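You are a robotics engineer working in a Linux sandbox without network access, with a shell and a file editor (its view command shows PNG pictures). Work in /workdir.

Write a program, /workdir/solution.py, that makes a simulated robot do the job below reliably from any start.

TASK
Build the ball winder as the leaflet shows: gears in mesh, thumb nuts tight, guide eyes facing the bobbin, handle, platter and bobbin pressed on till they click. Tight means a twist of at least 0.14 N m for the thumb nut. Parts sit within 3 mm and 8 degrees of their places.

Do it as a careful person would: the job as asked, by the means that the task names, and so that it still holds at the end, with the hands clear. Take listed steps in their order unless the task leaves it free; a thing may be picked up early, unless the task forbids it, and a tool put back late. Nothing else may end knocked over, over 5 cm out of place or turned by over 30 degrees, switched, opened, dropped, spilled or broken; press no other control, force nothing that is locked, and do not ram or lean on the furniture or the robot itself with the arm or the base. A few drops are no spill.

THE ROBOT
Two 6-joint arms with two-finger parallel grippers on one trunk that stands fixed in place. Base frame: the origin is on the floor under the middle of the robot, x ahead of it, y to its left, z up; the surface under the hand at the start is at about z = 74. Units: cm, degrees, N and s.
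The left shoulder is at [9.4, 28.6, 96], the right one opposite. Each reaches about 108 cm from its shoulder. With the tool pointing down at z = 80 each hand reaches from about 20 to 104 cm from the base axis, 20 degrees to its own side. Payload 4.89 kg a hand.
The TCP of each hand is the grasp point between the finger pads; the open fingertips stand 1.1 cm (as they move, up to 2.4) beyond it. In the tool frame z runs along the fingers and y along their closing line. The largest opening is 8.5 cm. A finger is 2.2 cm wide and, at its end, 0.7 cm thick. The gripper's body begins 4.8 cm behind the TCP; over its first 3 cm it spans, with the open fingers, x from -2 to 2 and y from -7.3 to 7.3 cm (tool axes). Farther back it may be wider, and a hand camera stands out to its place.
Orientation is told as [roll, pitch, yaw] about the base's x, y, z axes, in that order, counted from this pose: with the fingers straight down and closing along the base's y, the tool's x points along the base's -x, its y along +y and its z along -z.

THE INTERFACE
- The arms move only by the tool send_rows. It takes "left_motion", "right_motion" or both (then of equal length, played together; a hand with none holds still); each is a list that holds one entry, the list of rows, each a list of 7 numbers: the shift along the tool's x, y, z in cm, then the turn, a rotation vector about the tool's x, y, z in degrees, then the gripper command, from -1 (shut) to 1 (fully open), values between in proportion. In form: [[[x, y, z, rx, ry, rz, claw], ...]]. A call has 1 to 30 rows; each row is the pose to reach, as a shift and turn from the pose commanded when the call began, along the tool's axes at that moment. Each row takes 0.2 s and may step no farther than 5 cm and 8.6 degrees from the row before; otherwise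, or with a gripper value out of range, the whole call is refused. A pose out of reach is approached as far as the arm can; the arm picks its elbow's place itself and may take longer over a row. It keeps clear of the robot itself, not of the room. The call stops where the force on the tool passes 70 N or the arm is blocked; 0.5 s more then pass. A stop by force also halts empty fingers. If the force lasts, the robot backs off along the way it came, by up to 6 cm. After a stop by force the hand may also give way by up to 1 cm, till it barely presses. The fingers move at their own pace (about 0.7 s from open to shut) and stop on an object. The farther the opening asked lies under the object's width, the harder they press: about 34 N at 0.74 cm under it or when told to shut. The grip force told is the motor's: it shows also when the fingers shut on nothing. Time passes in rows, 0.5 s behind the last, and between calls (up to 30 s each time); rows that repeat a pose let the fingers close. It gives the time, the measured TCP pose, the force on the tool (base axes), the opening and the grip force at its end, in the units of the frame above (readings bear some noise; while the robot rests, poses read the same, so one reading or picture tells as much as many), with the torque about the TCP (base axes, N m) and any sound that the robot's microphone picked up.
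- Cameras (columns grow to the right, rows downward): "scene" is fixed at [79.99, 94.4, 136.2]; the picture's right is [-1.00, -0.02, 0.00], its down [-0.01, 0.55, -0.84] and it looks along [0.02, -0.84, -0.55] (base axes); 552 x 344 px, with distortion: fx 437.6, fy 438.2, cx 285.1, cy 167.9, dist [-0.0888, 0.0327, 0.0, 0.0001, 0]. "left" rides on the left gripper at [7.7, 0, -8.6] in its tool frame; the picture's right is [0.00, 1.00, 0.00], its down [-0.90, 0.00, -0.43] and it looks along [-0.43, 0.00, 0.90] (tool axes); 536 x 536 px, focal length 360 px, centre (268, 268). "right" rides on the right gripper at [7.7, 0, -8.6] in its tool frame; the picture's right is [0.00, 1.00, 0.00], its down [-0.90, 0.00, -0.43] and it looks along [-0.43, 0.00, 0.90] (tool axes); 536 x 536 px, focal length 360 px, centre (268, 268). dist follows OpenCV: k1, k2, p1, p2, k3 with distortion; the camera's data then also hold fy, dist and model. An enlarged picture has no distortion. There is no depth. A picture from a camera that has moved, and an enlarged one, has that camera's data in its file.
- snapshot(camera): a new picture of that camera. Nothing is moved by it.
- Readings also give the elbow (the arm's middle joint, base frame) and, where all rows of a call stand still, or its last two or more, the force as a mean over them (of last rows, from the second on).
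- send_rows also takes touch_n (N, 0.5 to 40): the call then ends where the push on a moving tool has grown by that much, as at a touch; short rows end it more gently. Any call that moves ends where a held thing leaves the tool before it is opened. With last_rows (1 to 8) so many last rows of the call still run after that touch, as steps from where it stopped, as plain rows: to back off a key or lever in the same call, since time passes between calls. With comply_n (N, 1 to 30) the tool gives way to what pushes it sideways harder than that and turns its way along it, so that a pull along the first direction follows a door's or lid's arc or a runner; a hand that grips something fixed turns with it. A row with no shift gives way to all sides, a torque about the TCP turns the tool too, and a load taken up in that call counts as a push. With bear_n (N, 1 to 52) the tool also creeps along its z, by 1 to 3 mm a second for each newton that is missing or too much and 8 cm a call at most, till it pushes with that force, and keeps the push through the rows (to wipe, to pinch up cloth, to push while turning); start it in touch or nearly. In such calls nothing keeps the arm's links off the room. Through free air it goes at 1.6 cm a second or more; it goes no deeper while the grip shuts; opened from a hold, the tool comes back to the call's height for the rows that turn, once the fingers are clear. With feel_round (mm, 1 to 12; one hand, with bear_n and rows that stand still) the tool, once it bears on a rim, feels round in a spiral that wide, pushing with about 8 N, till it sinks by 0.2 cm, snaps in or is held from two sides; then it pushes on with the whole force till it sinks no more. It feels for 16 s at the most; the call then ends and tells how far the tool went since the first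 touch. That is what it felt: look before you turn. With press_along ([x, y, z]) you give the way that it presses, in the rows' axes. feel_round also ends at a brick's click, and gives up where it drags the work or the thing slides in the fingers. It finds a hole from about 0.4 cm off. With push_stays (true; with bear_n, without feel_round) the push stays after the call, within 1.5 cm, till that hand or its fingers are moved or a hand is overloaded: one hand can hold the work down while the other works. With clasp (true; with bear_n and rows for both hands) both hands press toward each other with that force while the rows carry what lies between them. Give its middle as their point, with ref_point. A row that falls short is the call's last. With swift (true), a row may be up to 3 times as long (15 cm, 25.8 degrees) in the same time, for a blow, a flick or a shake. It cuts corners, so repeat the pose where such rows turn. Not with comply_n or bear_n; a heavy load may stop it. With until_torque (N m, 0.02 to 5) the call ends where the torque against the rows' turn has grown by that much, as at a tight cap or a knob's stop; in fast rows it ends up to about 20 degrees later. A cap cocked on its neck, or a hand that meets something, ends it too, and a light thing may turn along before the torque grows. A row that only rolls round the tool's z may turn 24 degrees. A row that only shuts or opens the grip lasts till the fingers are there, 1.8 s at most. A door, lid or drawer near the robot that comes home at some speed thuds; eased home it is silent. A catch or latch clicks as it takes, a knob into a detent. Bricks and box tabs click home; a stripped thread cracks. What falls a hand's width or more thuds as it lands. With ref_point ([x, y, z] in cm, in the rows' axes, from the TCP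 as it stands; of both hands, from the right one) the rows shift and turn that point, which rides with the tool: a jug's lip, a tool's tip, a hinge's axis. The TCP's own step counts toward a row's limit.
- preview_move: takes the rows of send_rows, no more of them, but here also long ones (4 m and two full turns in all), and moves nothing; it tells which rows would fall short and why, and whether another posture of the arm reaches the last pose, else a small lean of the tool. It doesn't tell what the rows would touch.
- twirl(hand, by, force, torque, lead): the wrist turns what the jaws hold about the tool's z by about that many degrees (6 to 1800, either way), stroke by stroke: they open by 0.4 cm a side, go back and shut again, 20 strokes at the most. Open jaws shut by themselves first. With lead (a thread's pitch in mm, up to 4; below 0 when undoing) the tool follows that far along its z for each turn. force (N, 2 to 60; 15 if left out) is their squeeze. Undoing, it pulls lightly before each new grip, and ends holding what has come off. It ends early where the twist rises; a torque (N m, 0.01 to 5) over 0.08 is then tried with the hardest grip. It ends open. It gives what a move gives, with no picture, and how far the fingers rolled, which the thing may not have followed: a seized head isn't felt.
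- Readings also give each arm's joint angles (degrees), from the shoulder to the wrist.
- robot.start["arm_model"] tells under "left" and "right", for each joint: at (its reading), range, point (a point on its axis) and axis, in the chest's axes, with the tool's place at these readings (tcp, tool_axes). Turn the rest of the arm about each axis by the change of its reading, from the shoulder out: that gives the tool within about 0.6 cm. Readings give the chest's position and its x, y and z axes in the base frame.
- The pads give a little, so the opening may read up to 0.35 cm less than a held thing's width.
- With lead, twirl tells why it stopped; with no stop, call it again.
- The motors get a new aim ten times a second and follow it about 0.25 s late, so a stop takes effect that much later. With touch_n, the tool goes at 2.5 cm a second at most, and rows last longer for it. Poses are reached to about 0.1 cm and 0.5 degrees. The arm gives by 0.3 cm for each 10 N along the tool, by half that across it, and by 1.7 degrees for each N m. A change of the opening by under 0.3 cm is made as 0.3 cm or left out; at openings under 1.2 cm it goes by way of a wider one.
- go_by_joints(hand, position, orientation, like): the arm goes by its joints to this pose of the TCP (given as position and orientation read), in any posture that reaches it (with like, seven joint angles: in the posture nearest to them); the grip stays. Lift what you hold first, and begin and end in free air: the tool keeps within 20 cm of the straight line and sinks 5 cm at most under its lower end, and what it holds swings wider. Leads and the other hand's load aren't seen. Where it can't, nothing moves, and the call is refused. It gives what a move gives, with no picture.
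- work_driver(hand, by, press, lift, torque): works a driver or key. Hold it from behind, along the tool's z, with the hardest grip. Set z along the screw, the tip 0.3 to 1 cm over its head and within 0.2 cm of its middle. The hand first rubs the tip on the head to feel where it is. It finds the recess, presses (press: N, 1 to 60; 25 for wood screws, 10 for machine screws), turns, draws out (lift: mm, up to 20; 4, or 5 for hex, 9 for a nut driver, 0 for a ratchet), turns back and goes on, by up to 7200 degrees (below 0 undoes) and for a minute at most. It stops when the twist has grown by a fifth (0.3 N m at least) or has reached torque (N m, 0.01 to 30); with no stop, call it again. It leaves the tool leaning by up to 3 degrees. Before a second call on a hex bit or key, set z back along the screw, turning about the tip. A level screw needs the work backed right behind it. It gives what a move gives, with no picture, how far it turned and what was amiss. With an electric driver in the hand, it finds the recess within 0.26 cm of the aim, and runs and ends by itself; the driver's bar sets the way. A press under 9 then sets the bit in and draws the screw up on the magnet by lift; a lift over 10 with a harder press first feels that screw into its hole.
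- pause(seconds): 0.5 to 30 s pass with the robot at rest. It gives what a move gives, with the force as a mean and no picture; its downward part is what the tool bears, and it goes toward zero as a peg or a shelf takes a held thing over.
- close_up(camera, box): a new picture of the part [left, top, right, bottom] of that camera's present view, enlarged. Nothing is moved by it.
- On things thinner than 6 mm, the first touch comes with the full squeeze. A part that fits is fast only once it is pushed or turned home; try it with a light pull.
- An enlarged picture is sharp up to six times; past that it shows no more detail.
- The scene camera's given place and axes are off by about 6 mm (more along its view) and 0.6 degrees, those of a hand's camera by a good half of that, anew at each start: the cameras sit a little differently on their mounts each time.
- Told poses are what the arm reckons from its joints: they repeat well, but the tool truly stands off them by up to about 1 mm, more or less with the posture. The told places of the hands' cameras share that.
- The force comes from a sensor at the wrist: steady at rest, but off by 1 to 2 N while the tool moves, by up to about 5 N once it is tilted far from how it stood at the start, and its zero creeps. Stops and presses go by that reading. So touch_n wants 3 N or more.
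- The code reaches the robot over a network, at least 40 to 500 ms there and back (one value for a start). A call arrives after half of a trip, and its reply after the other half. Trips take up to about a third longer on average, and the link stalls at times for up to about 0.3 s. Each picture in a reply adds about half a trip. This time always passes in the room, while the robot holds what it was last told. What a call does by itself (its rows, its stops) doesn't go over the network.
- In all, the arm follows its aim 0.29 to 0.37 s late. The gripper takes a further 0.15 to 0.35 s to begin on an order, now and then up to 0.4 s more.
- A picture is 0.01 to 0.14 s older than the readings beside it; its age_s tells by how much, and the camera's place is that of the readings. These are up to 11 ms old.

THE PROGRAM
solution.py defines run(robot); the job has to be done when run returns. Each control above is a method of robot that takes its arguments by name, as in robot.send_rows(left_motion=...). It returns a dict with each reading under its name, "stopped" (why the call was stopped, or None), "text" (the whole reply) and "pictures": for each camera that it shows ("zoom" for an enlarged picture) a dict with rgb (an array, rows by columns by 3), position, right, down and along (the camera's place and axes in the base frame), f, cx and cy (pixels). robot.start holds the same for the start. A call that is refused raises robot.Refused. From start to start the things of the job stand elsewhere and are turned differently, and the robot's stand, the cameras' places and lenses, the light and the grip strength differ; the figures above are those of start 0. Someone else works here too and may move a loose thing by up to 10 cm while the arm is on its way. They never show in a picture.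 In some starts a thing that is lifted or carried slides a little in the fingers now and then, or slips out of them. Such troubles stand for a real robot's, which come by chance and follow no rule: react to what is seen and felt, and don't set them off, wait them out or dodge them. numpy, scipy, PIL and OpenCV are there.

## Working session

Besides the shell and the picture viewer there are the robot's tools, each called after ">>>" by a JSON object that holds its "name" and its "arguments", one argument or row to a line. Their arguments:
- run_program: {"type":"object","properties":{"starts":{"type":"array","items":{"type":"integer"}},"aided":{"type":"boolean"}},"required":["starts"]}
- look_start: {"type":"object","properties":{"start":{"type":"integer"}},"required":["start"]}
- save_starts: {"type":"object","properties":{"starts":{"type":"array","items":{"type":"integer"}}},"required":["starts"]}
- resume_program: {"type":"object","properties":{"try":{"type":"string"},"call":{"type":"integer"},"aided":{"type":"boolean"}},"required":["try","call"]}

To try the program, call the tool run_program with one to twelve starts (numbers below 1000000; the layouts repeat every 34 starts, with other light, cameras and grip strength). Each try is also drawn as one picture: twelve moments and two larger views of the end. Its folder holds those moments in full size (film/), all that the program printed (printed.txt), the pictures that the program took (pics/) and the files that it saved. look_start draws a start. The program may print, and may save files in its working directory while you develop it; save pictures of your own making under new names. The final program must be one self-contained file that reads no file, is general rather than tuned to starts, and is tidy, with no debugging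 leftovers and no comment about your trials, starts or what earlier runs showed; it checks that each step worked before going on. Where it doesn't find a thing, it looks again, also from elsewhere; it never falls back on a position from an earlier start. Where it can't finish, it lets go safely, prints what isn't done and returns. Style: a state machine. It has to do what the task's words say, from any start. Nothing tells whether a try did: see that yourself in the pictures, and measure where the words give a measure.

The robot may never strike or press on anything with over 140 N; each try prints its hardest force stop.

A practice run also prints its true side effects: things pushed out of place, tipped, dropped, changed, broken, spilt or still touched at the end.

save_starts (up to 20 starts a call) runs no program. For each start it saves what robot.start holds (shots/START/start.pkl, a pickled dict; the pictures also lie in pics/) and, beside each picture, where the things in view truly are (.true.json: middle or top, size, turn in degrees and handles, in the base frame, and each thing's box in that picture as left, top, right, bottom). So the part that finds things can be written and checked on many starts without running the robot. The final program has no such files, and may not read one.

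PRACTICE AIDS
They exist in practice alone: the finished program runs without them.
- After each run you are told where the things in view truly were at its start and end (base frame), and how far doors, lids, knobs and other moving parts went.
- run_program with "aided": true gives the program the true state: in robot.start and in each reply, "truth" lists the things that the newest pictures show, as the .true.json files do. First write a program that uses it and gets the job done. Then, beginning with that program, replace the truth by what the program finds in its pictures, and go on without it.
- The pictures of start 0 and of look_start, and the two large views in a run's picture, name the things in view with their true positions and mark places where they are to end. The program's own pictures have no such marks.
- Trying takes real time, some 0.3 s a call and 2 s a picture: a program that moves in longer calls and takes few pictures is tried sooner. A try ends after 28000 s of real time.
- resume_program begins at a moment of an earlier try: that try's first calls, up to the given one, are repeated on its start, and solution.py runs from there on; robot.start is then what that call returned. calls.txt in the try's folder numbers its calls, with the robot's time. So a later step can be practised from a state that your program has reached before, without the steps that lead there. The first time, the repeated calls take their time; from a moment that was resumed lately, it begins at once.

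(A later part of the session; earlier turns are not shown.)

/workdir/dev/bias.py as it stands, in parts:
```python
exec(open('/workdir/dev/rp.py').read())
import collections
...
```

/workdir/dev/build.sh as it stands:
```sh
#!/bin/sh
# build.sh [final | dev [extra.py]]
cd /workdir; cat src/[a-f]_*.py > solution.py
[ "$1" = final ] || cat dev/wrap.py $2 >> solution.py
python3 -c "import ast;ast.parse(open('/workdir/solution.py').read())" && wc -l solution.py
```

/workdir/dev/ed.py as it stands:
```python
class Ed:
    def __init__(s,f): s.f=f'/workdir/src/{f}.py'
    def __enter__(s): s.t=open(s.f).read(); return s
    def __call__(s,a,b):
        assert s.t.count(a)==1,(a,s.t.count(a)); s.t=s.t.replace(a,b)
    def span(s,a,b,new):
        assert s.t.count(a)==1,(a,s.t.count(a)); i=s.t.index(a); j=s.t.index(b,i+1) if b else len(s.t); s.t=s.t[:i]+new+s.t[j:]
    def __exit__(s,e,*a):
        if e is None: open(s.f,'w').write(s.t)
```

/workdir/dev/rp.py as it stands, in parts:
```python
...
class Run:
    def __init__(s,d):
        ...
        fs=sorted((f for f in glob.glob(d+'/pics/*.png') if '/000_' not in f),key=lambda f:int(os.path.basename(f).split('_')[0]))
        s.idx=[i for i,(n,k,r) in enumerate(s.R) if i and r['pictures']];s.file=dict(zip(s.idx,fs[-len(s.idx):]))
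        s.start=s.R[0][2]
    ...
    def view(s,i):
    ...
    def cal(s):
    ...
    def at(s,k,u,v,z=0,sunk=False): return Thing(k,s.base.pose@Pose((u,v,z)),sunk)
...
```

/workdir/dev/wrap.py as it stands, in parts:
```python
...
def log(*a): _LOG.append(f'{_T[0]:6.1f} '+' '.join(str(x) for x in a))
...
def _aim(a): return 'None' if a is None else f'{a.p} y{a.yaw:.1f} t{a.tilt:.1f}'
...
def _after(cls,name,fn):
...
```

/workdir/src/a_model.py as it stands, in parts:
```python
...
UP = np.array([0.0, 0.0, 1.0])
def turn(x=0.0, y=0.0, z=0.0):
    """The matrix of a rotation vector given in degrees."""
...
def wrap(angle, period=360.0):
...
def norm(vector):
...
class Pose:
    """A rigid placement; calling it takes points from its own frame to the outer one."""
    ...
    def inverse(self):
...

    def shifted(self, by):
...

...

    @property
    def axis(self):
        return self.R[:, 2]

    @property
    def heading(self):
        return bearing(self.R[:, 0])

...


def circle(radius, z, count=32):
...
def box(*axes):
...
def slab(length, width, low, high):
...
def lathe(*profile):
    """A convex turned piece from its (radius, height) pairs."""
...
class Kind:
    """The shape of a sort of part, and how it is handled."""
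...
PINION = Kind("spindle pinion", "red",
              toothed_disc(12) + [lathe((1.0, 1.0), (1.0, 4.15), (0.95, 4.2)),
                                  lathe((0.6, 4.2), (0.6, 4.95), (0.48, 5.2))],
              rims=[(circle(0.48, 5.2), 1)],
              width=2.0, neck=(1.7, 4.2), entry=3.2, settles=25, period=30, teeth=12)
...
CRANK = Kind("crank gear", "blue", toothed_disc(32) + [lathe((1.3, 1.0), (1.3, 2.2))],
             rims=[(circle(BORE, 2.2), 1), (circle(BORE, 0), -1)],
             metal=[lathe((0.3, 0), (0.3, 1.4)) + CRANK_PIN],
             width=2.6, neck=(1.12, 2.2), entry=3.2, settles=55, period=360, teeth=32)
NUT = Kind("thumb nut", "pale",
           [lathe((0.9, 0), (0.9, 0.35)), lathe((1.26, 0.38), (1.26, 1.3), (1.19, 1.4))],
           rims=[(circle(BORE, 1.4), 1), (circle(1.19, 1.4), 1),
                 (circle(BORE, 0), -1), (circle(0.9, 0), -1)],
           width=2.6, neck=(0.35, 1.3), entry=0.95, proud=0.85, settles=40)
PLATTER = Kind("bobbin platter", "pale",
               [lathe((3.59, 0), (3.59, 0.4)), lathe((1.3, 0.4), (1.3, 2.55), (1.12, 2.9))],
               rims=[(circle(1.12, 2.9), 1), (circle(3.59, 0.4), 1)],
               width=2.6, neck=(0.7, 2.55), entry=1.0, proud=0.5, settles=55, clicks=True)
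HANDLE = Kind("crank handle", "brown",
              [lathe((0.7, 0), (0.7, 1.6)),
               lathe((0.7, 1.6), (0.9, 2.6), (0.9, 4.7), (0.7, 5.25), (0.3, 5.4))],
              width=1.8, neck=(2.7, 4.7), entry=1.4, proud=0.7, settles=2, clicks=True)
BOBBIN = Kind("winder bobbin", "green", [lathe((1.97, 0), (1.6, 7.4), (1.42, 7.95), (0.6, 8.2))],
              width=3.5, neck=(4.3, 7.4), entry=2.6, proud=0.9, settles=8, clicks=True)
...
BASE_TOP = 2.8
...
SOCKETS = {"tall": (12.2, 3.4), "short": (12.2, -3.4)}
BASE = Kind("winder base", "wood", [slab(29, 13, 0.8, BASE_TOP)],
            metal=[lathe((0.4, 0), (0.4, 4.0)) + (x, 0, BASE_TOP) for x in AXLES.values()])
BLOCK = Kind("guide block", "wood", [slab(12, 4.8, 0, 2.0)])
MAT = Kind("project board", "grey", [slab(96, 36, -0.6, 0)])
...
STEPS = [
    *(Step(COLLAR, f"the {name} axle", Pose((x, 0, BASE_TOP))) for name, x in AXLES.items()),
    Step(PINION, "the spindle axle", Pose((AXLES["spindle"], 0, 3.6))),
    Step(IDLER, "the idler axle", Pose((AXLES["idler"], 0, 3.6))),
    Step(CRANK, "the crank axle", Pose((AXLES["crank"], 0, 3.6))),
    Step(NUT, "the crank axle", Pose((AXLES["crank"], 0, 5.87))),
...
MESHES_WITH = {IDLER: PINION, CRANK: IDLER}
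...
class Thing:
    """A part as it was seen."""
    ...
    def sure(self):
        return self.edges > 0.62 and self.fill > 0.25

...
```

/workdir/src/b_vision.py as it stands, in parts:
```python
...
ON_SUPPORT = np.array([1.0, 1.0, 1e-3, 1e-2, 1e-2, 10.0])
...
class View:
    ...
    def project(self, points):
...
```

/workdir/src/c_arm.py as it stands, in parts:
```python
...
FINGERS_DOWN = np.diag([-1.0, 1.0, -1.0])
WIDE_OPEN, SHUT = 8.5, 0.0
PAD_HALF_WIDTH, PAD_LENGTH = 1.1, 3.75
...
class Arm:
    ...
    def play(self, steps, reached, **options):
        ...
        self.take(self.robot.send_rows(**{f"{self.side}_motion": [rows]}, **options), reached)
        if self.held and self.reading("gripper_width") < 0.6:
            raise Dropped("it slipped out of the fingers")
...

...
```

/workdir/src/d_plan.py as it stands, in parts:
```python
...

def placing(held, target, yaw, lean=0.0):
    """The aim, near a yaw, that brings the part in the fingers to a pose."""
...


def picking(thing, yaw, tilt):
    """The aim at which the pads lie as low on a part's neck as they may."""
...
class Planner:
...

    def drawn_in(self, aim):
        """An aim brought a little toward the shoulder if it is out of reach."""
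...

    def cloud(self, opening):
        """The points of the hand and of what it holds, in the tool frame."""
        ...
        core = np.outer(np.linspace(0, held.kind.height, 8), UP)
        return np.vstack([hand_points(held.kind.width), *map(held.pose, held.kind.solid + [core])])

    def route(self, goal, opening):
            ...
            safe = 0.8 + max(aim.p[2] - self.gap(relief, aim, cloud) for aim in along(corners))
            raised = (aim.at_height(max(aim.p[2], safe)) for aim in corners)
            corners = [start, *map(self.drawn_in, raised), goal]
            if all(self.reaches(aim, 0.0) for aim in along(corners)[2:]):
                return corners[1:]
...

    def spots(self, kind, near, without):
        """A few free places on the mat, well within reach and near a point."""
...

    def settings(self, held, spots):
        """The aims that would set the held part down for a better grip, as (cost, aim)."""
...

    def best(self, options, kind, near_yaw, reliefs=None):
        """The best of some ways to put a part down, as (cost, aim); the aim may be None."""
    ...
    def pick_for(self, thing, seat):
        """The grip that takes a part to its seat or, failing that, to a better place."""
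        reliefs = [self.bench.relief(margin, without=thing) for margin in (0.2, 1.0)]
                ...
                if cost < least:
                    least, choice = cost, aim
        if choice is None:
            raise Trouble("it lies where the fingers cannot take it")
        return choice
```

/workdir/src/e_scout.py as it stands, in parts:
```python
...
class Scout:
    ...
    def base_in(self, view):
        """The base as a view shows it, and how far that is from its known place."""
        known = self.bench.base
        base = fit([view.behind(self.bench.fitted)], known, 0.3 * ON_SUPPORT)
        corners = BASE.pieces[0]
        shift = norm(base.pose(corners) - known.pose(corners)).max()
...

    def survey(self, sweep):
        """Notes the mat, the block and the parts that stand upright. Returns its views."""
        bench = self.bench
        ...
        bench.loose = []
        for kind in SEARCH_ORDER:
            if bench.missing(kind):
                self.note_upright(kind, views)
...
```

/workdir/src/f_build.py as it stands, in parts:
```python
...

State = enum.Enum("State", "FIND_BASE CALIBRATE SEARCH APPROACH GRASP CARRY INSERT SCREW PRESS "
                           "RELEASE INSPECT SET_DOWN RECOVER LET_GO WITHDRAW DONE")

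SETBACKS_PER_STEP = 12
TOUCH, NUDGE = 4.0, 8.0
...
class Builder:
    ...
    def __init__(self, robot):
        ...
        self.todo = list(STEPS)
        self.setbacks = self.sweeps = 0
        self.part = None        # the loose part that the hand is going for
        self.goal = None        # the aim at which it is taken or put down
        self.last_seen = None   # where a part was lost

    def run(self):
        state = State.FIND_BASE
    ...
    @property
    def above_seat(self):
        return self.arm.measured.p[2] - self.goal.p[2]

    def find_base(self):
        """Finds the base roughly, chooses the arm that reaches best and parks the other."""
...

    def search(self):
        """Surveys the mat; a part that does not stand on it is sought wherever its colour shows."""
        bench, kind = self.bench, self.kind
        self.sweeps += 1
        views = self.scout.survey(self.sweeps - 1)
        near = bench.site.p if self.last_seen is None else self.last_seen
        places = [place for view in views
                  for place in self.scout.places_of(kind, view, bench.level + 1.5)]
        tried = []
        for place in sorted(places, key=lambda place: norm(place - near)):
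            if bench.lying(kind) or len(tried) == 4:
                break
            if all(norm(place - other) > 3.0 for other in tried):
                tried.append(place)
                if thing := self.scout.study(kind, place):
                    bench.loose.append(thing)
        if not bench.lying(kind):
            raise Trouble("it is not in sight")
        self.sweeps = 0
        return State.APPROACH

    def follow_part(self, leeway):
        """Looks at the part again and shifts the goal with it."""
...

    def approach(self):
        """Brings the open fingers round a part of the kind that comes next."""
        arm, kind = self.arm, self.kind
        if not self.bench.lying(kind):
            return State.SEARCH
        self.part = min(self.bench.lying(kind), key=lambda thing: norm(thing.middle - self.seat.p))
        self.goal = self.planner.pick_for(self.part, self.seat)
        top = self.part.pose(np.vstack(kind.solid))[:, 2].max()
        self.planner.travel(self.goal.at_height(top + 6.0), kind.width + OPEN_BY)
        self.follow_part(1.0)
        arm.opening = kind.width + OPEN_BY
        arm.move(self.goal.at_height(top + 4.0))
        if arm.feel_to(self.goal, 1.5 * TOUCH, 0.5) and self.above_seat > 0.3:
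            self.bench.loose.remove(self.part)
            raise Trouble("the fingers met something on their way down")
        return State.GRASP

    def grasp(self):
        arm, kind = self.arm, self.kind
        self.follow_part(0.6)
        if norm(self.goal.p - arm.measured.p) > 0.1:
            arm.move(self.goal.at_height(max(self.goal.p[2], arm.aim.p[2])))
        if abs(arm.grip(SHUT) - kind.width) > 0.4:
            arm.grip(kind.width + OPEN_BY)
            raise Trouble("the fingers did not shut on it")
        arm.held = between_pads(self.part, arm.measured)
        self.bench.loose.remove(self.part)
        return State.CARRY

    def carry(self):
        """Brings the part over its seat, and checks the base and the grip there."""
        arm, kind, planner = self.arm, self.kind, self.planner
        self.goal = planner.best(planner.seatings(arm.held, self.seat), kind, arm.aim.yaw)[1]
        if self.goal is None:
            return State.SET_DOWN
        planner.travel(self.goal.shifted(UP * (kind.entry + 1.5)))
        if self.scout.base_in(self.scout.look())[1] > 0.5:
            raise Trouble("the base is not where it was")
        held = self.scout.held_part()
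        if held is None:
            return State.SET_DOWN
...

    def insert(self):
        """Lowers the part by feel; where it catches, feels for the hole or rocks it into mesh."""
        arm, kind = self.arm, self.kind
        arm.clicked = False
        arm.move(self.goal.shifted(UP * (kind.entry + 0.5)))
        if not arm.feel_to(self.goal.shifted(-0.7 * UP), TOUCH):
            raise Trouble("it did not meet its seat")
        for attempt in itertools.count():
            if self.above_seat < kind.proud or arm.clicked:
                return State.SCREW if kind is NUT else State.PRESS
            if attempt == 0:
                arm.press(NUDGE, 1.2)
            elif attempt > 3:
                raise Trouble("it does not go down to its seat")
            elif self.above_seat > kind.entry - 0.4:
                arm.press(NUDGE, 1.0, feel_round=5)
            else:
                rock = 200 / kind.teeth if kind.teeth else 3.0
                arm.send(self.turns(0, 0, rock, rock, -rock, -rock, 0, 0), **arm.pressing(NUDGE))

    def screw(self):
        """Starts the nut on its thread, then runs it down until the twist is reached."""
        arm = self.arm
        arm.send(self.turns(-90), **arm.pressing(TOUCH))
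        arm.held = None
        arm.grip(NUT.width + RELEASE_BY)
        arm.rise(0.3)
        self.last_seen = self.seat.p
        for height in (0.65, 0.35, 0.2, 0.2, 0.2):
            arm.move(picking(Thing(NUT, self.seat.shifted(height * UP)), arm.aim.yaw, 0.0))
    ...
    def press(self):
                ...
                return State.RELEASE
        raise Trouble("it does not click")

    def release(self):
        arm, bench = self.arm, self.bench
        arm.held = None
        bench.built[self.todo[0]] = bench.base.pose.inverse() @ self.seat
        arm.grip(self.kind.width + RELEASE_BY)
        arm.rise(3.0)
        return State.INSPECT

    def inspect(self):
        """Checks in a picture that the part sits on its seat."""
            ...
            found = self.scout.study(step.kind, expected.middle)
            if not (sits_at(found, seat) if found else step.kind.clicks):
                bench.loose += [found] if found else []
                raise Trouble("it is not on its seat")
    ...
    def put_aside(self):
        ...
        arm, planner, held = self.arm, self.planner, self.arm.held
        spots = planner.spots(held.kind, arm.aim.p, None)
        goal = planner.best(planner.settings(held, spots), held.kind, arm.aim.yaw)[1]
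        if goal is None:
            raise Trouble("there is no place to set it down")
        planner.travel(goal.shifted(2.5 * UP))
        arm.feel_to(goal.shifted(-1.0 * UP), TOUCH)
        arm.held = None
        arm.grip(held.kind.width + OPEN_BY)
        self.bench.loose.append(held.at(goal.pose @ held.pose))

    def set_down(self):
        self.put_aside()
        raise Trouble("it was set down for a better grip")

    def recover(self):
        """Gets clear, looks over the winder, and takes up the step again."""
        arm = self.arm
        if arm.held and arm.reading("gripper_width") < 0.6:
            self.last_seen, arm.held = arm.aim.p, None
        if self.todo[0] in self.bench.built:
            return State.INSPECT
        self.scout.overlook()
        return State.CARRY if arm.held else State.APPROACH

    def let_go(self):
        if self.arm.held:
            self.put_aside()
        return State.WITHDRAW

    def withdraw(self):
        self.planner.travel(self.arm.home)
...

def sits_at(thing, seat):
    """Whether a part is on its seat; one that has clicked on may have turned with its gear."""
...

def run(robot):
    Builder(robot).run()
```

```bash
cd /workdir && python3 dev/bias.py "b=.12;BASE.pieces[0]=np.vstack([slab(29,13,.8,2.8-b),slab(29-2*b,13-2*b,.8,2.8)])" > /tmp/o1 & cd /workdir; python3 dev/bias.py "b=.08;BASE.pieces[0]=np.vstack([slab(29,13,.8+b,2.8-b),slab(29-2*b,13-2*b,.8,2.8)])" > /tmp/o2; wait; cat /tmp/o1 /tmp/o2 | cut -c1-330 | grep -v -E "idler|pinion|short"
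```

```text
100 [79.77  6.91 74.56] -135.43 0.08 | 101 [84.22 11.92 74.68] -134.97 0.13 | 102 [84.22 11.9  74.63] -135.13 0.08 | 103 [84.27 11.86 74.72] -135.07 0.12 | 104 [84.29 11.89 74.73] -135.07 0.16 | 105 [82.62 10.45 74.54] -135.16 0.09 | 106 [84.24 12.05 74.69] -135.02 0.11 | 107 [80.84  7.79 74.56] -135.19 0.18 | 
thrust collar     far sc10 off -0.15px e0.60/0.86 aw-0.02 d0.04 | app sc22 off -0.10px e0.72/0.89 aw-0.00 d0.03 | grasp sc28 off -0.05px e0.88/0.92 aw-0.01 d0.04
thumb nut         far sc10 off -0.30px e0.72/0.85 aw-0.00 d0.05 | app sc21 off -0.41px e0.77/0.85 aw+0.01 d0.03 | grasp sc28 off -0.28px e0.87/0.89 aw+0.01 d0.04
crank gear        far sc8 off -0.09px e0.87/0.93 aw-0.00 d0.06 | app sc23 off -0.18px e0.86/0.94 aw+0.01 d0.06 | grasp sc28 off -0.26px e0.77/0.94 aw+0.00 d0.06
crank handle      far sc8 off -0.27px e0.88/0.98 aw-0.07 d0.09 | app sc23 off -0.36px e0.85/0.90 aw-0.01 d0.06 | grasp sc27 off -0.26px e0.85/0.94 aw+0.01 d0.08
bobbin platter    far sc10 off +0.12px e0.88/0.96 aw+0.01 d0.06 | app sc20 off +0.21px e0.80/0.89 aw+0.02 d0.04 | grasp sc29 off +0.01px e0.89/0.92 aw+0.02 d0.04
winder bobbin     far sc10 off -0.25px e0.86/0.97 aw-0.01 d0.06 | app sc18 off -0.16px e0.96/0.98 aw+0.02 d0.06 | grasp sc27 off -0.10px e0.97/1.00 aw+0.03 d0.06
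tall yarn guide   far sc9 off -0.16px e0.86/0.90 aw-0.04 d0.07 | app sc16 off -0.04px e0.87/0.96 aw-0.04 d0.05 | grasp sc26 off +0.20px e0.94/0.97 aw+0.03 d0.06
100 [79.77  6.91 74.5 ] -135.45 0.10 | 101 [84.22 11.92 74.62] -134.98 0.13 | 102 [84.22 11.91 74.57] -135.14 0.10 | 103 [84.27 11.86 74.66] -135.09 0.13 | 104 [84.29 11.89 74.67] -135.08 0.16 | 105 [82.62 10.45 74.48] -135.17 0.09 | 106 [84.24 12.06 74.63] -135.04 0.15 | 107 [80.84  7.8  74.51] -135.22 0.20 | 
thrust collar     far sc10 off -0.14px e0.62/0.86 aw-0.00 d0.05 | app sc22 off -0.03px e0.74/0.90 aw+0.02 d0.04 | grasp sc28 off +0.05px e0.89/0.92 aw+0.03 d0.05
thumb nut         far sc10 off -0.30px e0.70/0.85 aw+0.01 d0.06 | app sc21 off -0.35px e0.80/0.87 aw+0.04 d0.05 | grasp sc28 off -0.18px e0.88/0.90 aw+0.05 d0.06
crank gear        far sc8 off -0.08px e0.86/0.93 aw+0.01 d0.06 | app sc23 off +0.01px e0.91/0.96 aw+0.05 d0.08 | grasp sc28 off +0.02px e0.93/0.96 aw+0.06 d0.08
crank handle      far sc8 off -0.25px e0.68/0.95 aw-0.05 d0.08 | app sc23 off -0.28px e0.99/1.00 aw+0.06 d0.09 | grasp sc27 off -0.07px e0.93/0.98 aw+0.12 d0.14
bobbin platter    far sc10 off +0.14px e0.83/0.95 aw+0.03 d0.07 | app sc20 off +0.31px e0.78/0.84 aw+0.06 d0.07 | grasp sc29 off +0.25px e0.86/0.91 aw+0.06 d0.07
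winder bobbin     far sc10 off -0.23px e0.96/0.99 aw+0.01 d0.06 | app sc18 off -0.06px e0.97/0.99 aw+0.06 d0.08 | grasp sc27 off +0.14px e0.99/1.00 aw+0.09 d0.09
tall yarn guide   far sc9 off -0.15px e0.85/0.90 aw-0.01 d0.07 | app sc16 off +0.00px e0.86/0.95 aw-0.01 d0.04 | grasp sc26 off +0.34px e0.89/0.92 aw+0.08 d0.09
```

```bash
cd /workdir && grep -A42 "APPROACH crank handle" runs/010_start104/log.txt | head -60 | cut -c1-200; grep -h -B3 "left the tool" runs/0*/log.txt | cut -c1-170 | grep -v "^--"
```

```text
 712.0 #226 APPROACH crank handle
 717.0    follow crank handle [-38.05   2.98  -0.  ] h121.3 l0.0 e1.00 f0.93 goal [111.95  36.8   79.91] y-5.0 t-45.0
 721.8    felt False off goal [ 0.02 -0.01  0.02] [111.95  36.8   79.91] y-5.0 t-45.0
 721.8 #230 GRASP crank handle
 721.8    follow crank handle [-38.15   3.07   0.  ] h121.4 l0.0 e0.90 f0.88 goal [112.08  36.81  79.91] y-5.0 t-45.0
 725.6 #233 CARRY crank handle
 727.5      #234 send_rows {} [112.07, 36.81, 87.84] F [0.6, -0.1, 1.7] w 0.0 ['stopped in row 6 (left hand): the held thing left the tool']
 727.5 PRINT CARRY (crank handle): it slipped out of the fingers
 727.5 #234 RECOVER crank handle
 731.0    base winder base [-0.   -0.01  0.  ] h0.1 l0.0 e1.00 f0.93 shift 0.04
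 731.0    gears [1.9, 10.1, 0.4]
 731.0 #236 APPROACH crank handle
 731.0 #236 SEARCH crank handle
 744.4    tint [0.98 0.98 1.04]
 744.4    seen project board [ 0.06 -3.47 -0.  ] h-180.0 l0.0 e0.79 f0.25
 744.4    seen guide block [29.12  2.57  0.  ] h179.0 l0.0 e0.00 f0.83
 744.4    seen winder bobbin [ 35.08 -10.96  -0.  ] h129.9 l0.0 e1.00 f0.93
 744.4    seen tall yarn guide [32.55  3.06  0.4 ] h179.9 l0.0 e0.95 f0.77
 744.4    seen short yarn guide [25.54  3.07  0.4 ] h176.8 l0.0 e0.87 f0.67
 744.4    seen crank handle [-37.98   3.06   0.  ] h122.8 l0.0 e1.00 f0.82
 744.4 #244 APPROACH crank handle
 750.1    follow crank handle [-37.99   2.97  -0.  ] h123.8 l0.0 e1.00 f0.93 goal [111.89  36.76  79.91] y-5.0 t-45.0
 754.9    felt False off goal [ 0.03 -0.05  0.05] [111.89  36.76  79.91] y-5.0 t-45.0
 754.9 #248 GRASP crank handle
 754.9    follow crank handle [-38.05   3.02   0.  ] h123.8 l0.0 e0.90 f0.89 goal [111.97  36.76  79.91] y-5.0 t-45.0
 757.3 #250 CARRY crank handle
 763.6    base winder base [-0.05  0.01  0.  ] h0.3 l0.0 e1.00 f0.91 shift 0.13
 763.6    held [2.71 0.   4.72] slant -45.1 spin -171.3 -> [2.77 0.   4.54] slant -46.0 spin -171.1 e0.99/0.99
 763.6 #255 INSERT crank handle
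 769.0      #257 send_rows {'touch_n': 4.0} [90.82, 19.7, 84.55] F [1.0, 0.2, 4.0] w 1.77 ['stopped in row 11 TOUCH']
 769.0    felt True off goal [ 0.02 -0.07  0.1 ] [90.82 19.7  84.55] y0.1 t-46.0
 769.0 #257 PRESS crank handle
 772.3      #258 send_rows {'bear_n': 26.0} [90.86, 19.77, 84.28] F [1.5, 2.0, 26.3] w 1.77 ['heard: snap']
 772.3    pressed [ 0.06  0.   -0.17]
 772.3 #258 RELEASE crank handle
 776.7 #260 INSPECT crank handle
 781.0    base winder base [0.01 0.02 0.  ] h0.1 l0.0 e1.00 f0.89 shift 0.05
 781.0    gears [1.9, 10.1, 0.4]
 781.0    sits True crank handle [-11.08   0.06   4.7 ] h2.5 l0.5 e1.00 f0.85 [0.04 0.08 0.1 ]
 781.0 #264 APPROACH winder bobbin
 786.2    follow winder bobbin [ 35.05 -10.97  -0.  ] h130.6 l0.0 e1.00 f0.97 goal [51.74 -5.11 81.33] y-35.0 t0.0
 791.6    felt False off goal [ 0.03 -0.09  0.02] [51.74 -5.11 81.33] y-35.0 t0.0
 791.6 #268 GRASP winder bobbin
 791.6    follow winder bobbin [ 35.03 -10.93   0.  ] h127.8 l0.0 e1.00 f0.96 goal [51.78 -5.13 81.33] y-35.0 t0.0
 794.0 #270 CARRY winder bobbin
 799.6    base winder base [ 0.02 -0.01 -0.  ] h0.1 l0.0 e1.00 f0.95 shift 0.05
 799.6    held [0.03 0.   6.66] slant 0.0 spin 152.4 -> [ 0.06 -0.    6.58] slant -0.2 spin 152.4 e1.00/1.00
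 799.6 #274 INSERT winder bobbin
 805.6      #276 send_rows {'touch_n': 4.0} [81.36, 8.77, 89.81] F [0.2, -0.9, 0.9] w 3.4 ['stopped in row 15 TOUCH']
 805.6    felt True off goal [ 0.08 -0.06  0.22] [81.36  8.77 89.81] y-30.0 t-0.4
 805.6 #276 PRESS winder bobbin
 808.9      #277 send_rows {'bear_n': 26.0} [81.36, 8.78, 89.52] F [-0.2, 0.2, 24.8] w 3.4 ['heard: snap']
 808.9    pressed [ 0.08 -0.05 -0.07]
 808.9 #277 RELEASE winder bobbin
 812.5 #279 INSPECT winder bobbin
 815.8    base winder base [0.01 0.03 0.  ] h0.1 l0.0 e1.00 f0.93 shift 0.06
 815.8    gears [1.9, 10.1, 0.4]
 815.8    sits True winder bobbin [ 4.33 -0.01  8.44] h-2.6 l0.1 e1.00 f0.96 [ 0.03 -0.01  0.14]
 815.8 #283 APPROACH tall yarn guide
 822.0    follow tall yarn guide [32.49  3.02  0.4 ] h179.7 l0.0 e0.86 f0.71 goal [ 63.43 -13.21  84.15] y44.7 t0.0
 711.5 PRINT CARRY (crank handle): the base is not where it was
 711.5 #246 RECOVER crank handle
 715.4    base winder base [ 0.01  0.01 -0.  ] h0.5 l0.0 e0.20 f0.06 shift inf
 717.3      #250 send_rows {} [85.32, 20.23, 104.14] F [0.8, -0.3, -0.3] w 0.0 ['heard: thud', 'stopped in row 4 (left hand): the held thing left the tool']
 761.6 PRINT CARRY (crank handle): the base is not where it was
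 761.6 #282 RECOVER crank handle
 765.4    base winder base [ 0.54 -6.71  0.  ] h-16.9 l0.0 e0.18 f0.04 shift inf
 767.4      #286 send_rows {} [86.52, 21.32, 106.33] F [1.1, 0.1, -0.7] w 0.0 ['heard: thud', 'stopped in row 6 (left hand): the held thing left the tool']
 147.6 #80 GRASP spindle pinion
 147.6    follow spindle pinion [-34.1   -8.97   0.  ] h120.0 l0.0 e0.96 f0.93 goal [101.24  42.39  78.95] y5.4 t-10.0
 150.1 #82 CARRY spindle pinion
 153.7      #84 send_rows {} [94.65, 31.8, 86.77] F [1.2, -0.7, 0.2] w 0.0 ['stopped in row 4 (left hand): the held thing left the tool']
 819.3 PRINT CARRY (crank handle): the base is not where it was
 819.3 #283 RECOVER crank handle
 824.2    base winder base [0.1  0.05 0.  ] h-0.3 l0.0 e0.16 f0.08 shift inf
 826.2      #287 send_rows {} [84.05, 18.92, 102.15] F [0.1, -1.5, 0.8] w 0.0 ['stopped in row 3 (left hand): the held thing left the tool']
 877.8    base winder base [ 3.71 -6.71 -0.  ] h-11.3 l0.0 e0.18 f0.06 shift inf
 877.8 PRINT CARRY (crank handle): the base is not where it was
 877.8 #319 RECOVER crank handle
 881.6      #321 send_rows {} [73.38, 17.3, 95.21] F [-0.6, -1.6, 1.0] w 0.0 ['stopped in row 6 (left hand): the held thing left the tool']
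 934.4 PRINT CARRY (crank handle): the base is not where it was
 934.4 #353 RECOVER crank handle
 938.8    base winder base [  8.82 -13.45  -0.  ] h-3.6 l0.0 e0.12 f0.27 shift inf
 942.3      #357 send_rows {} [86.19, 21.04, 106.37] F [-0.2, -0.7, 1.8] w 0.0 ['heard: thud', 'stopped in row 8 (left hand): the held thing left the tool']
1007.8 #395 RECOVER crank handle
1012.3 PRINT RECOVER (crank handle): the arm fell short of its goal (None)
1012.3 #397 RECOVER crank handle
1014.1      #398 send_rows {} [85.09, 24.84, 94.19] F [0.1, -0.9, 1.4] w 0.0 ['heard: thud', 'stopped in row 2 (left hand): the held thing left the tool']
 175.1 #98 GRASP idler gear
 175.1    follow idler gear [-24.08  -9.9    0.  ] h139.9 l0.0 e0.92 f0.95 goal [92.73 34.4  78.14] y4.9 t0.0
 178.8 #101 CARRY idler gear
 180.8      #102 send_rows {} [92.66, 34.4, 87.7] F [-0.5, 0.3, -0.2] w 0.0 ['heard: thud', 'stopped in row 6 (left hand): the held thing left the tool']
 197.2 #102 GRASP idler gear
 197.2    follow idler gear [-24.05 -10.01   0.  ] h139.9 l0.0 e0.93 f0.96 goal [94.2  35.96 78.15] y4.9 t0.0
 199.9 #104 CARRY idler gear
 201.7      #105 send_rows {} [94.18, 35.97, 86.88] F [-0.4, 0.5, 0.3] w 0.0 ['stopped in row 5 (left hand): the held thing left the tool']
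 721.8 #230 GRASP crank handle
 721.8    follow crank handle [-38.15   3.07   0.  ] h121.4 l0.0 e0.90 f0.88 goal [112.08  36.81  79.91] y-5.0 t-45.0
 725.6 #233 CARRY crank handle
 727.5      #234 send_rows {} [112.07, 36.81, 87.84] F [0.6, -0.1, 1.7] w 0.0 ['stopped in row 6 (left hand): the held thing left the tool']
 206.7 #105 GRASP idler gear
 206.7    follow idler gear [-24.04  -9.99   0.  ] h140.0 l0.0 e1.00 f0.96 goal [94.17 36.11 78.21] y5.0 t0.0
 209.5 #107 CARRY idler gear
 211.4      #108 send_rows {} [94.09, 36.1, 87.66] F [0.0, -0.7, 0.3] w 0.0 ['stopped in row 6 (left hand): the held thing left the tool']
```

```bash
cd /workdir && cat > /tmp/e.py <<'E'
import sys; sys.path.insert(0,'/workdir/dev')
from ed import Ed
with Ed('a_model') as e:
    e('''BASE = Kind("winder base", "wood", [slab(29, 13, 0.8, BASE_TOP)],
''','''BASE = Kind("winder base", "wood",
            [np.vstack([slab(29, 13, 0.8, BASE_TOP - 0.1), slab(28.8, 12.8, 0.8, BASE_TOP)])],
''')
    e('rims=[(circle(1.12, 2.9), 1), (circle(3.59, 0.4), 1)],','rims=[(circle(1.12, 2.9), 1)],')
    e('lathe((3.59, 0), (3.59, 0.4))','lathe((3.6, 0), (3.6, 0.4))')
    e('return self.edges > 0.62 and self.fill > 0.25','return self.score > 0.88 and self.edges > 0.5 and self.fill > 0.2')
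with Ed('c_arm') as e:
    e('''    @property
    def measured(self):''','''    @property
    def width(self):
        return self.reading("gripper_width")

    @property
    def measured(self):''')
    e.t=e.t.replace('self.reading("gripper_width")','self.width').replace('''    def width(self):
        return self.width''','''    def width(self):
        return self.reading("gripper_width")''')
    e('self.width < 0.6','self.width < EMPTY')
    e('WIDE_OPEN, SHUT = 8.5, 0.0','WIDE_OPEN, EMPTY, SHUT = 8.5, 0.6, 0.0')
with Ed('d_plan') as e:
    e.span('def placing(','def picking(','''def placing(held, target, yaw):
    """The aim, near a yaw, that brings the part in the fingers to an upright pose."""
    tilt = slant(held)
    if held.kind.period:
        heading = (Aim(target.p, yaw, tilt).pose @ held.pose).heading
        yaw += wrap(target.heading - heading, held.kind.period)
    return Aim.bringing(held.pose.p, target.p, yaw, tilt)


''')
    e('return np.vstack([hand_points(held.kind.width), *map','return np.vstack([hand_points(self.arm.width), *map')
    e('''    def spots(self, kind, near, without):''','''    def pinch(self, thing):
        """Any aim and opening at which the fingers get round a part that lies awkwardly."""
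        kind, relief = thing.kind, self.bench.relief(0.2)
        hands = {opening: hand_points(opening)
                 for opening in np.linspace(kind.width + 1.0, WIDE_OPEN, 7)}
        least, choice = np.inf, None
        for share, yaw, tilt in box((0.5, 0.3, 0.7), range(0, 360, 15), range(-60, 61, 10)):
            aim = self.arm.unwound(Aim.bringing(UP * (fingertip(kind.width) - 0.5),
                                                thing.pose(UP * share * kind.height), yaw, tilt))
            skew = np.arcsin(abs(0.999 * aim.pose.R[:, 1] @ thing.pose.axis))
            cost = abs(tilt) + 100 * abs(share - 0.5) + 40 * np.sin(2 * skew)
            for opening, hand in hands.items() if cost < least and self.reaches(aim) else ():
                lift = max(0.0, 0.1 - self.gap(relief, aim, hand + UP * (fingertip(kind.width)
                                                                        - fingertip(opening))))
                if lift < 0.55 and cost + 40 * lift < least:
                    least, choice = cost + 40 * lift, (aim.shifted(lift * UP), opening)
        if choice is None:
            raise Trouble("it lies where the fingers cannot take it")
        return choice

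    def spots(self, kind, near, without):''')
    e.span('    def settings(self, held, spots):','    def best(','''    def settings(self, held, spots, tilts=None):
        """The aims that would set the held part down for a better grip, as (cost, aim)."""
        kind, corners = held.kind, np.vstack(held.kind.solid)
        leans = {share * kind.settles: 200 + 30 * abs(share) for share in (0, -0.5, 0.5, -1, 1)}
        tilts = tilts or {wrap(slant(held) + lean): cost
                          for lean, cost in (leans | {-90: 500, 90: 500}).items()}
        for tilt, spot, yaw in itertools.product(tilts, spots, range(0, 360, 30)):
            if abs(tilt) < 66:
                rest = Aim(np.zeros(3), yaw, tilt).pose @ held.pose
                place = spot - rest(kind.middle) * (1, 1, 0) - UP * rest(corners)[:, 2].min()
                away = rest.axis[:2] @ (spot - self.arm.root)[:2] / norm(spot - self.arm.root)
                yield tilts[tilt] + 20 * away + abs(tilt) / 2, Aim(place, yaw, tilt)

''')
    e('''        """The grip that takes a part to its seat or, failing that, to a better place."""''','''        """The grip that takes a part to its seat or at least to a better place; else None."""''')
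    e('''                    least, choice = cost, aim
        if choice is None:
            raise Trouble("it lies where the fingers cannot take it")
''','''                    least, choice = cost, aim
''')
with Ed('e_scout') as e:
    e('''        known = self.bench.base
        base = fit([view.behind(self.bench.fitted)], known, 0.3 * ON_SUPPORT)
''','''        known, views = self.bench.base, [view.behind(self.bench.fitted)]
        base = max((fit(views, known, 0.3 * ON_SUPPORT, reach=reach) for reach in (0.08, 0.3)),
                   key=lambda found: found.edges)
''')
    e('''    def survey(self, sweep):
        """Notes the mat, the block and the parts that stand upright. Returns its views."""''','''    def survey(self, sweep, kinds):
        """Notes the mat, the block and the upright parts of some kinds. Returns its views."""''')
    e('''        for kind in SEARCH_ORDER:
''','''        for kind in kinds:
''')
with Ed('f_build') as e:
    e.span('State = enum.Enum(','SETBACKS','''State = enum.Enum("State", "FIND_BASE CALIBRATE SEARCH APPROACH GRASP CARRY INSERT SEAT SCREW "
                           "PRESS RELEASE INSPECT SET_DOWN RECOVER LET_GO WITHDRAW DONE")

''')
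    e('''        self.setbacks = self.sweeps = 0
''','''        self.setbacks = 0
''')
    e('''        self.last_seen = None   # where a part was lost
''','''        self.last_seen = None   # where a part was lost
        self.pinching = False   # the grip only serves to bring the part to a better place
''')
    e.span('    def search(self):','    def follow_part','''    def search(self):
        """Surveys the mat; a part that does not stand on it is sought wherever its colour shows."""
        bench, kind, sweep = self.bench, self.kind, max(0, self.setbacks - 1)
        upright = [other for other in SEARCH_ORDER if other is not kind or sweep % 2 == 0]
        places = [place for view in self.scout.survey(sweep, upright)
                  for place in self.scout.places_of(kind, view, bench.level + 1.5)]
        near = bench.site.p if self.last_seen is None else self.last_seen
        tried = []
        for place in sorted(places, key=lambda place: norm(place - near)):
            if not bench.missing(kind) or len(tried) > 3 + sweep:
                break
            if all(norm(place - other) > 2.0 + kind.size / 4 for other in tried):
                tried.append(place)
                if thing := self.scout.study(kind, place):
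                    bench.loose.append(thing)
        if bench.missing(kind):
            raise Trouble("it is not in sight")
        return State.APPROACH

''')
    e.span('    def approach(self):','        planner.travel(self.goal.shifted(UP * (kind.entry','''    def approach(self):
        """Brings the open fingers round a part of the kind that comes next."""
        arm, kind = self.arm, self.kind
        if self.bench.missing(kind):
            return State.SEARCH
        self.part = min(self.bench.lying(kind), key=lambda thing: norm(thing.middle - self.seat.p))
        self.goal, opening = self.planner.pick_for(self.part, self.seat), kind.width + OPEN_BY
        self.pinching = self.goal is None
        if self.pinching:
            self.goal, opening = self.planner.pinch(self.part)
        top = self.part.pose(np.vstack(kind.solid))[:, 2].max()
        self.planner.travel(self.planner.drawn_in(self.goal.at_height(top + 6.0)), opening)
        self.follow_part(1.0)
        arm.opening = opening
        arm.move(self.planner.drawn_in(self.goal.at_height(top + 4.0)))
        if arm.feel_to(self.goal, 1.5 * TOUCH, 0.5) and self.above_goal > 0.3:
            self.bench.loose.remove(self.part)
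            raise Trouble("the fingers met something on their way down")
        return State.GRASP

    def grasp(self):
        """Shuts the fingers on the part. One that is already on its axle or pin is not lifted."""
        arm, kind, opening = self.arm, self.kind, self.arm.opening
        self.follow_part(0.6)
        if norm(self.goal.p - arm.measured.p) > 0.1:
            arm.move(self.goal.at_height(max(self.goal.p[2], arm.aim.p[2])))
        self.bench.loose.remove(self.part)
        arm.grip(SHUT)
        if arm.width < EMPTY or abs(arm.width - kind.width) > 0.4 and not self.pinching:
            arm.grip(opening)
            raise Trouble("the fingers did not shut on it")
        if self.pinching:
            arm.held = Thing(kind, arm.measured.inverse() @ self.part.pose)
            return State.SET_DOWN
        arm.held, arm.clicked = between_pads(self.part, arm.measured), False
        if sits_at(self.part, self.seat, kind.entry):
            self.goal = placing(arm.held, self.seat, arm.aim.yaw)
            return State.SEAT
        return State.CARRY

    def carry(self):
        """Brings the part over its seat, and checks the base and the grip there."""
        arm, kind, planner = self.arm, self.kind, self.planner
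        self.goal = planner.best(planner.seatings(arm.held, self.seat), kind, arm.aim.yaw)[1]
        if self.goal is None:
            return State.SET_DOWN
''')
    e.t=e.t.replace('above_seat','above_goal')
    e.span('    def insert(self):','    def screw(self):','''    def insert(self):
        """Lowers the part until it touches."""
        self.arm.move(self.goal.shifted(UP * (self.kind.entry + 0.5)))
        if not self.arm.feel_to(self.goal.shifted(-0.7 * UP), TOUCH):
            raise Trouble("it did not meet its seat")
        return State.SEAT

    def seat_(self):
        """Where the part catches, nudges it, then feels for the hole or rocks it into mesh."""
        arm, kind = self.arm, self.kind
        for attempt in itertools.count():
            if self.above_goal < kind.proud or arm.clicked:
                return State.SCREW if kind is NUT else State.PRESS
            if attempt == 0:
                arm.press(NUDGE, min(1.0 + self.above_goal, 5.0))
            elif attempt > 3:
                raise Trouble("it does not go down to its seat")
            elif self.above_goal > kind.entry - 0.4:
                arm.press(NUDGE, 1.0, feel_round=5)
            else:
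                rock = 200 / kind.teeth if kind.teeth else 3.0
                arm.send(self.turns(0, 0, rock, rock, -rock, -rock, 0, 0), **arm.pressing(NUDGE))

'''.replace('seat_(','settle(').replace('State.SEAT','State.SETTLE'))
    e('return State.SEAT\n','return State.SETTLE\n');e('INSERT SEAT SCREW','INSERT SETTLE SCREW')
    e('''        arm.held = None
        arm.grip(NUT.width + RELEASE_BY)
        arm.rise(0.3)
        self.last_seen = self.seat.p
''','''        self.leave_on_seat(0.3)
''')
    e('''        raise Trouble("it does not click")
''','''        self.leave_on_seat(3.0)
        raise Trouble("it does not click")
''')
    e('''    def screw(self):''','''    def leave_on_seat(self, rise):
        self.arm.held, self.last_seen = None, self.seat.p
        self.arm.grip(self.kind.width + RELEASE_BY)
        self.arm.rise(rise)

    def screw(self):''')
    e.span('    def release(self):','    def inspect(self):','''    def release(self):
        self.bench.built[self.todo[0]] = self.bench.base.pose.inverse() @ self.seat
        self.leave_on_seat(3.0)
        return State.INSPECT

''')
    e.span('        spots = planner.spots(held.kind, arm.aim.p, None)','    def let_go(self):','''        spots = planner.spots(held.kind, arm.aim.p, None)
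        options = planner.settings(held, spots, {arm.aim.tilt: 0} if self.pinching else None)
        goal = planner.best(options, held.kind, arm.aim.yaw)[1]
        if goal is None:
            raise Trouble("there is no place to set it down")
        planner.travel(goal.shifted(2.5 * UP))
        arm.feel_to(goal.shifted(-1.0 * UP), TOUCH)
        arm.held, self.last_seen = None, arm.measured(held.middle)
        arm.grip(arm.width + OPEN_BY)

    def set_down(self):
        self.put_aside()
        if thing := self.scout.study(self.kind, self.last_seen):
            self.bench.loose.append(thing)
        raise Trouble("it was set down for a better grip")

    def recover(self):
        """Gets clear, looks over the winder, and takes up the step again."""
        arm = self.arm
        if arm.held and arm.width < EMPTY:
            self.last_seen, arm.held = arm.aim.p, None
        if self.todo[0] in self.bench.built:
            return State.INSPECT
        if arm.held and self.pinching:
            return State.SET_DOWN
        self.scout.overlook()
        return State.CARRY if arm.held else State.APPROACH

''')
    e.span('def sits_at(','def run(robot)','''def sits_at(thing, seat, proud=0.0):
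    """Whether a part is on its seat, or no more than some way above it."""
    off, kind = seat.inverse() @ thing.pose, thing.kind
    shift = off(kind.middle) - kind.middle
    askew = abs(wrap(off.heading, 180)) if kind.tenon else 0.0
    leeway = 1.5 if kind is HANDLE else 0.3     # the handle's seat turns with the crank
    return norm(shift - UP * np.clip(shift[2], 0, proud)) < leeway and max(off.lean, askew) < 8


''')
    e('''            if not (sits_at(found, seat) if found else step.kind.clicks):
''','''            if not (found and sits_at(found, seat, 0.3 * step.kind.clicks)):
''')
E
python3 /tmp/e.py && cat > dev/h_drop.py <<'E'

def _leaflet(s):
    r=s.robot._r;v=View(r.start['pictures']['scene']);px=v.project(s.bench.site(box((-26,33),(20,36),(0,26))))
    lo=np.clip(px.min(0),0,None).astype(int);hi=np.minimum(px.max(0),v.shape[::-1]).astype(int)
    try: cv2.imwrite('leaflet.png',r.close_up(camera='scene',box=[int(x) for x in(*lo,*hi)])['pictures']['zoom']['rgb'][:,:,::-1])
    except Exception as e: log('leaflet',e)
def _dropper(plan,order=None):
    """plan(rng) -> {step index: drops}"""
    global print
    def print(*a): log('PRINT',*a)
    init=Builder.__init__
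    def new_init(s,robot):
        init(s,robot);s.rng=np.random.default_rng(int(robot.start['pictures']['scene']['rgb'].sum())%100000);s.drops=plan(s.rng);s.todo=[STEPS[i] for i in s.drops];s.res=[]
    Builder.__init__=new_init
    carry=Builder.carry
    def new_carry(s):
        i=STEPS.index(s.todo[0])
        if s.drops[i]:
            s.drops[i]-=1;arm=s.arm;P=s.planner
            g=P.best(P.seatings(arm.held,s.seat),s.kind,arm.aim.yaw)[1]
            if g is not None:
                c=P.route(g.shifted(UP*(s.kind.entry+1.5)),WIDE_OPEN);f=s.rng.uniform(-.5,.8)
                if f<0: way=arm.aim.way_to(arm.aim.at_height(c[0].p[2]+f*(c[0].p[2]-arm.aim.p[2])),2.0);arm.send(way);way=way[-1:]
                else:
                    arm.move(c[0],2.0);way=arm.aim.way_to(c[1],3.5);n=max(1,int(f*len(way)));way=way[:n+2]
                    if len(way)>5: arm.send(way[:-5]);way=way[-5:]
                log('   DROP f %.2f'%f);h=arm.held;arm.held=None;arm.opening=arm.width+0.7;arm.send(way+way[-1:]);arm.rise(3.0);arm.held=h;arm.grip(SHUT)
                log('   (still held)')
        return carry(s)
    Builder.carry=new_carry
    sb=Builder.after_setback
    def new_sb(s,state,trouble):
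        n=sb(s,state,trouble)
        if s.setbacks>7 and len(s.todo)>1 and not s.arm.held:
            k=s.todo.pop(0).kind;_print('GAVE UP',k.name);s.setbacks=0
            s.todo=[t for t in s.todo if t.kind not in {PINION:(PLATTER,BOBBIN),PLATTER:(BOBBIN,),CRANK:(HANDLE,NUT)}.get(k,())]
            return State.RECOVER if s.todo else State.WITHDRAW
        return n
    Builder.after_setback=new_sb
    _after(Builder,'withdraw',lambda s,r:_print('left',[t.kind.name for t in s.todo]))
    _after(Builder,'find_base',lambda s,r:_leaflet(s))
_after(Planner,'pinch',lambda s,r,*a:log('   pinch',_aim(r[0]),r[1]))
E
cat dev/h_drop.py > /tmp/h.py; cat >> /tmp/h.py <<'E'
def _hook():
    MESHES_WITH.clear()
    _dropper(lambda rng:{0:0,2:0,3:1,5:0,8:0,9:1,10:1,11:1,12:1})
E
dev/build.sh dev /tmp/h.py; cat > /tmp/t.py <<'E'
exec(open('/workdir/dev/rp.py').read())
r=Run('010_start104').cal();b=Bench(r.base);b.mat=r.at(MAT,0,-3);b.block=r.at(BLOCK,29,3);P=Planner(r.arm,b)
for s in STEPS[:9]: b.built[s]=s.seat
def lying(k,u,v,h,z,lean=90):
    R=b.site.R@turn(z=h)@turn(y=lean);return Thing(k,Pose(b.site((u,v,z))-R@k.middle,R))
for u,v in((-38,3),(-40,6),(-34,3),(-3,-7.45)):
    out=[]
    for h in range(0,360,30) if v>0 else (0,180):
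        t=lying(HANDLE,u,v,h,.88);b.loose=[t];t0=time.time()
        a=P.pick_for(t,b.seat(STEPS[9]));o=None
        if a is None:
            try: a,o=P.pinch(t)
            except Trouble: out.append(f'{h}:X');continue
        out.append(f'{h}:y{a.yaw:.0f}t{a.tilt:.0f}'+(f'P{o:.1f}' if o else f's{slant(between_pads(t,a.pose)):.0f}')+f'({time.time()-t0:.0f}s)')
    print(u,v,' '.join(out))
E
python3 /tmp/t.py
```

```text
1850 solution.py
-38 3 0:y165t50P6.6(0s) 30:y165t50P6.6(0s) 60:y165t50P6.6(0s) 90:y165t50P4.7(0s) 120:y165t50P2.8(0s) 150:y-165t50P2.8(0s) 180:y165t50P6.6(0s) 210:y165t50P6.6(0s) 240:y165t50P6.6(0s) 270:y165t50P4.7(0s) 300:y165t55s-35(0s) 330:y-165t50s-40(0s)
-40 6 0:X 30:X 60:X 90:X 120:X 150:X 180:X 210:X 240:X 270:X 300:X 330:X
-34 3 0:y150t40P6.6(0s) 30:y165t40P6.6(0s) 60:y15t-40P6.6(0s) 90:y-30t-40P3.8(0s) 120:y-15t-45s-135(0s) 150:y15t-45s-135(0s) 180:y150t40P6.6(0s) 210:y165t40P6.6(0s) 240:y15t-40P6.6(0s) 270:y135t55s-35(0s) 300:y-15t-35s55(0s) 330:y15t-40s50(0s)
-3 -7.45 0:X 180:X
```

```bash
cd /workdir && cat > /tmp/e.py <<'E'
import sys; sys.path.insert(0,'/workdir/dev')
from ed import Ed
with Ed('d_plan') as e:
    e.span('    def drawn_in(self, aim):','    def cloud(','''    def drawn_in(self, aim, spare=0.15):
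        """An aim brought toward the shoulder until the arm has some reach to spare."""
        inward = (self.arm.root - aim.p) * (1, 1, 0)
        nearer = (aim.shifted(by * inward / norm(inward)) for by in np.arange(0, 5 + spare, 0.5))
        return next((near for near in nearer if self.reaches(near, spare)), aim)

''')
    e('''            raised = (aim.at_height(max(aim.p[2], safe)) for aim in corners)
            corners = [start, *map(self.drawn_in, raised), goal]
''','''            raised = (aim.at_height(max(aim.p[2], safe)) for aim in corners)
            corners = [start, *(self.drawn_in(aim, 2.5) for aim in raised), goal]
''')
    e.span('    def pinch(self, thing):','    def spots(','''    def pinch(self, thing):
        """Any aim and opening at which the fingers get round a part that lies awkwardly."""
        kind, relief, tip = thing.kind, self.bench.relief(0.2), fingertip(thing.kind.width)
        hands = {opening: hand_points(opening) + UP * (tip - fingertip(opening))
                 for opening in np.linspace(kind.width + 1.0, WIDE_OPEN, 7)}
        least, choice = np.inf, None
        for along, aside, yaw, tilt in box((0, -0.2, 0.2, -0.35, 0.35), (0, -0.7, 0.7),
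                                           range(0, 360, 15), range(-55, 56, 11)):
            hold = thing.pose(UP * (0.5 + along) * kind.height)
            aim = self.arm.unwound(Aim.bringing((aside, 0, tip - 0.5), hold, yaw, tilt))
            skew = np.arcsin(0.999 * abs(aim.pose.R[:, 1] @ thing.pose.axis))
            cost = abs(tilt) + 100 * abs(along) + 30 * abs(aside) + 40 * np.sin(2 * skew)
            for opening, hand in hands.items() if cost < least and self.reaches(aim) else ():
                lift = max(0.0, 0.1 - self.gap(relief, aim, hand))
                if lift < 0.55 and cost + 40 * lift < least:
                    least, choice = cost + 40 * lift, (aim.shifted(lift * UP), opening)
        if choice is None:
            raise Trouble("it lies where the fingers cannot take it")
        return choice

''')
E
python3 /tmp/e.py; sed -i 's/^for u,v in((-38,3),(-40,6),(-34,3),(-3,-7.45)):/print([round(r.arm.posture(Aim(b.site((-11.1,0,z)),0,0))[0],1) for z in (10,15,20)])\nfor u,v in((-39,4.5),(-3,-7.45)):/' /tmp/t.py; python3 /tmp/t.py;  dev/build.sh dev /tmp/h.py
```

```text
[np.float64(2.7), np.float64(1.7), np.float64(0.4)]
-39 4.5 0:y165t55P6.6(1s) 30:X 60:X 90:y165t55P3.8(1s) 120:y165t55P2.8(1s) 150:y165t55P3.8(1s) 180:y165t55P7.5(1s) 210:X 240:X 270:y165t55P3.8(1s) 300:y165t55s-35(0s) 330:y165t55P3.8(1s)
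-3 -7.45 0:y-45t0P6.6(1s) 180:y-45t0P6.6(1s)
1850 solution.py
```

```bash
cd /workdir && cat > /tmp/e.py <<'E'
import sys; sys.path.insert(0,'/workdir/dev')
from ed import Ed
with Ed('d_plan') as e:
    e('''        spoke = ((start.p + goal.p) / 2''','''        if self.arm.held and not covers(self.bench.base, start.p, 6):
            start = self.drawn_in(start, 3.5)
        spoke = ((start.p + goal.p) / 2''')
    e('''corners = [start, *(self.drawn_in(aim, 2.5) for aim in raised), goal]''','''corners = [self.arm.aim, *map(self.drawn_in, raised), goal]''')
E
python3 /tmp/e.py; dev/build.sh dev /tmp/h.py
```

```text
1852 solution.py
```

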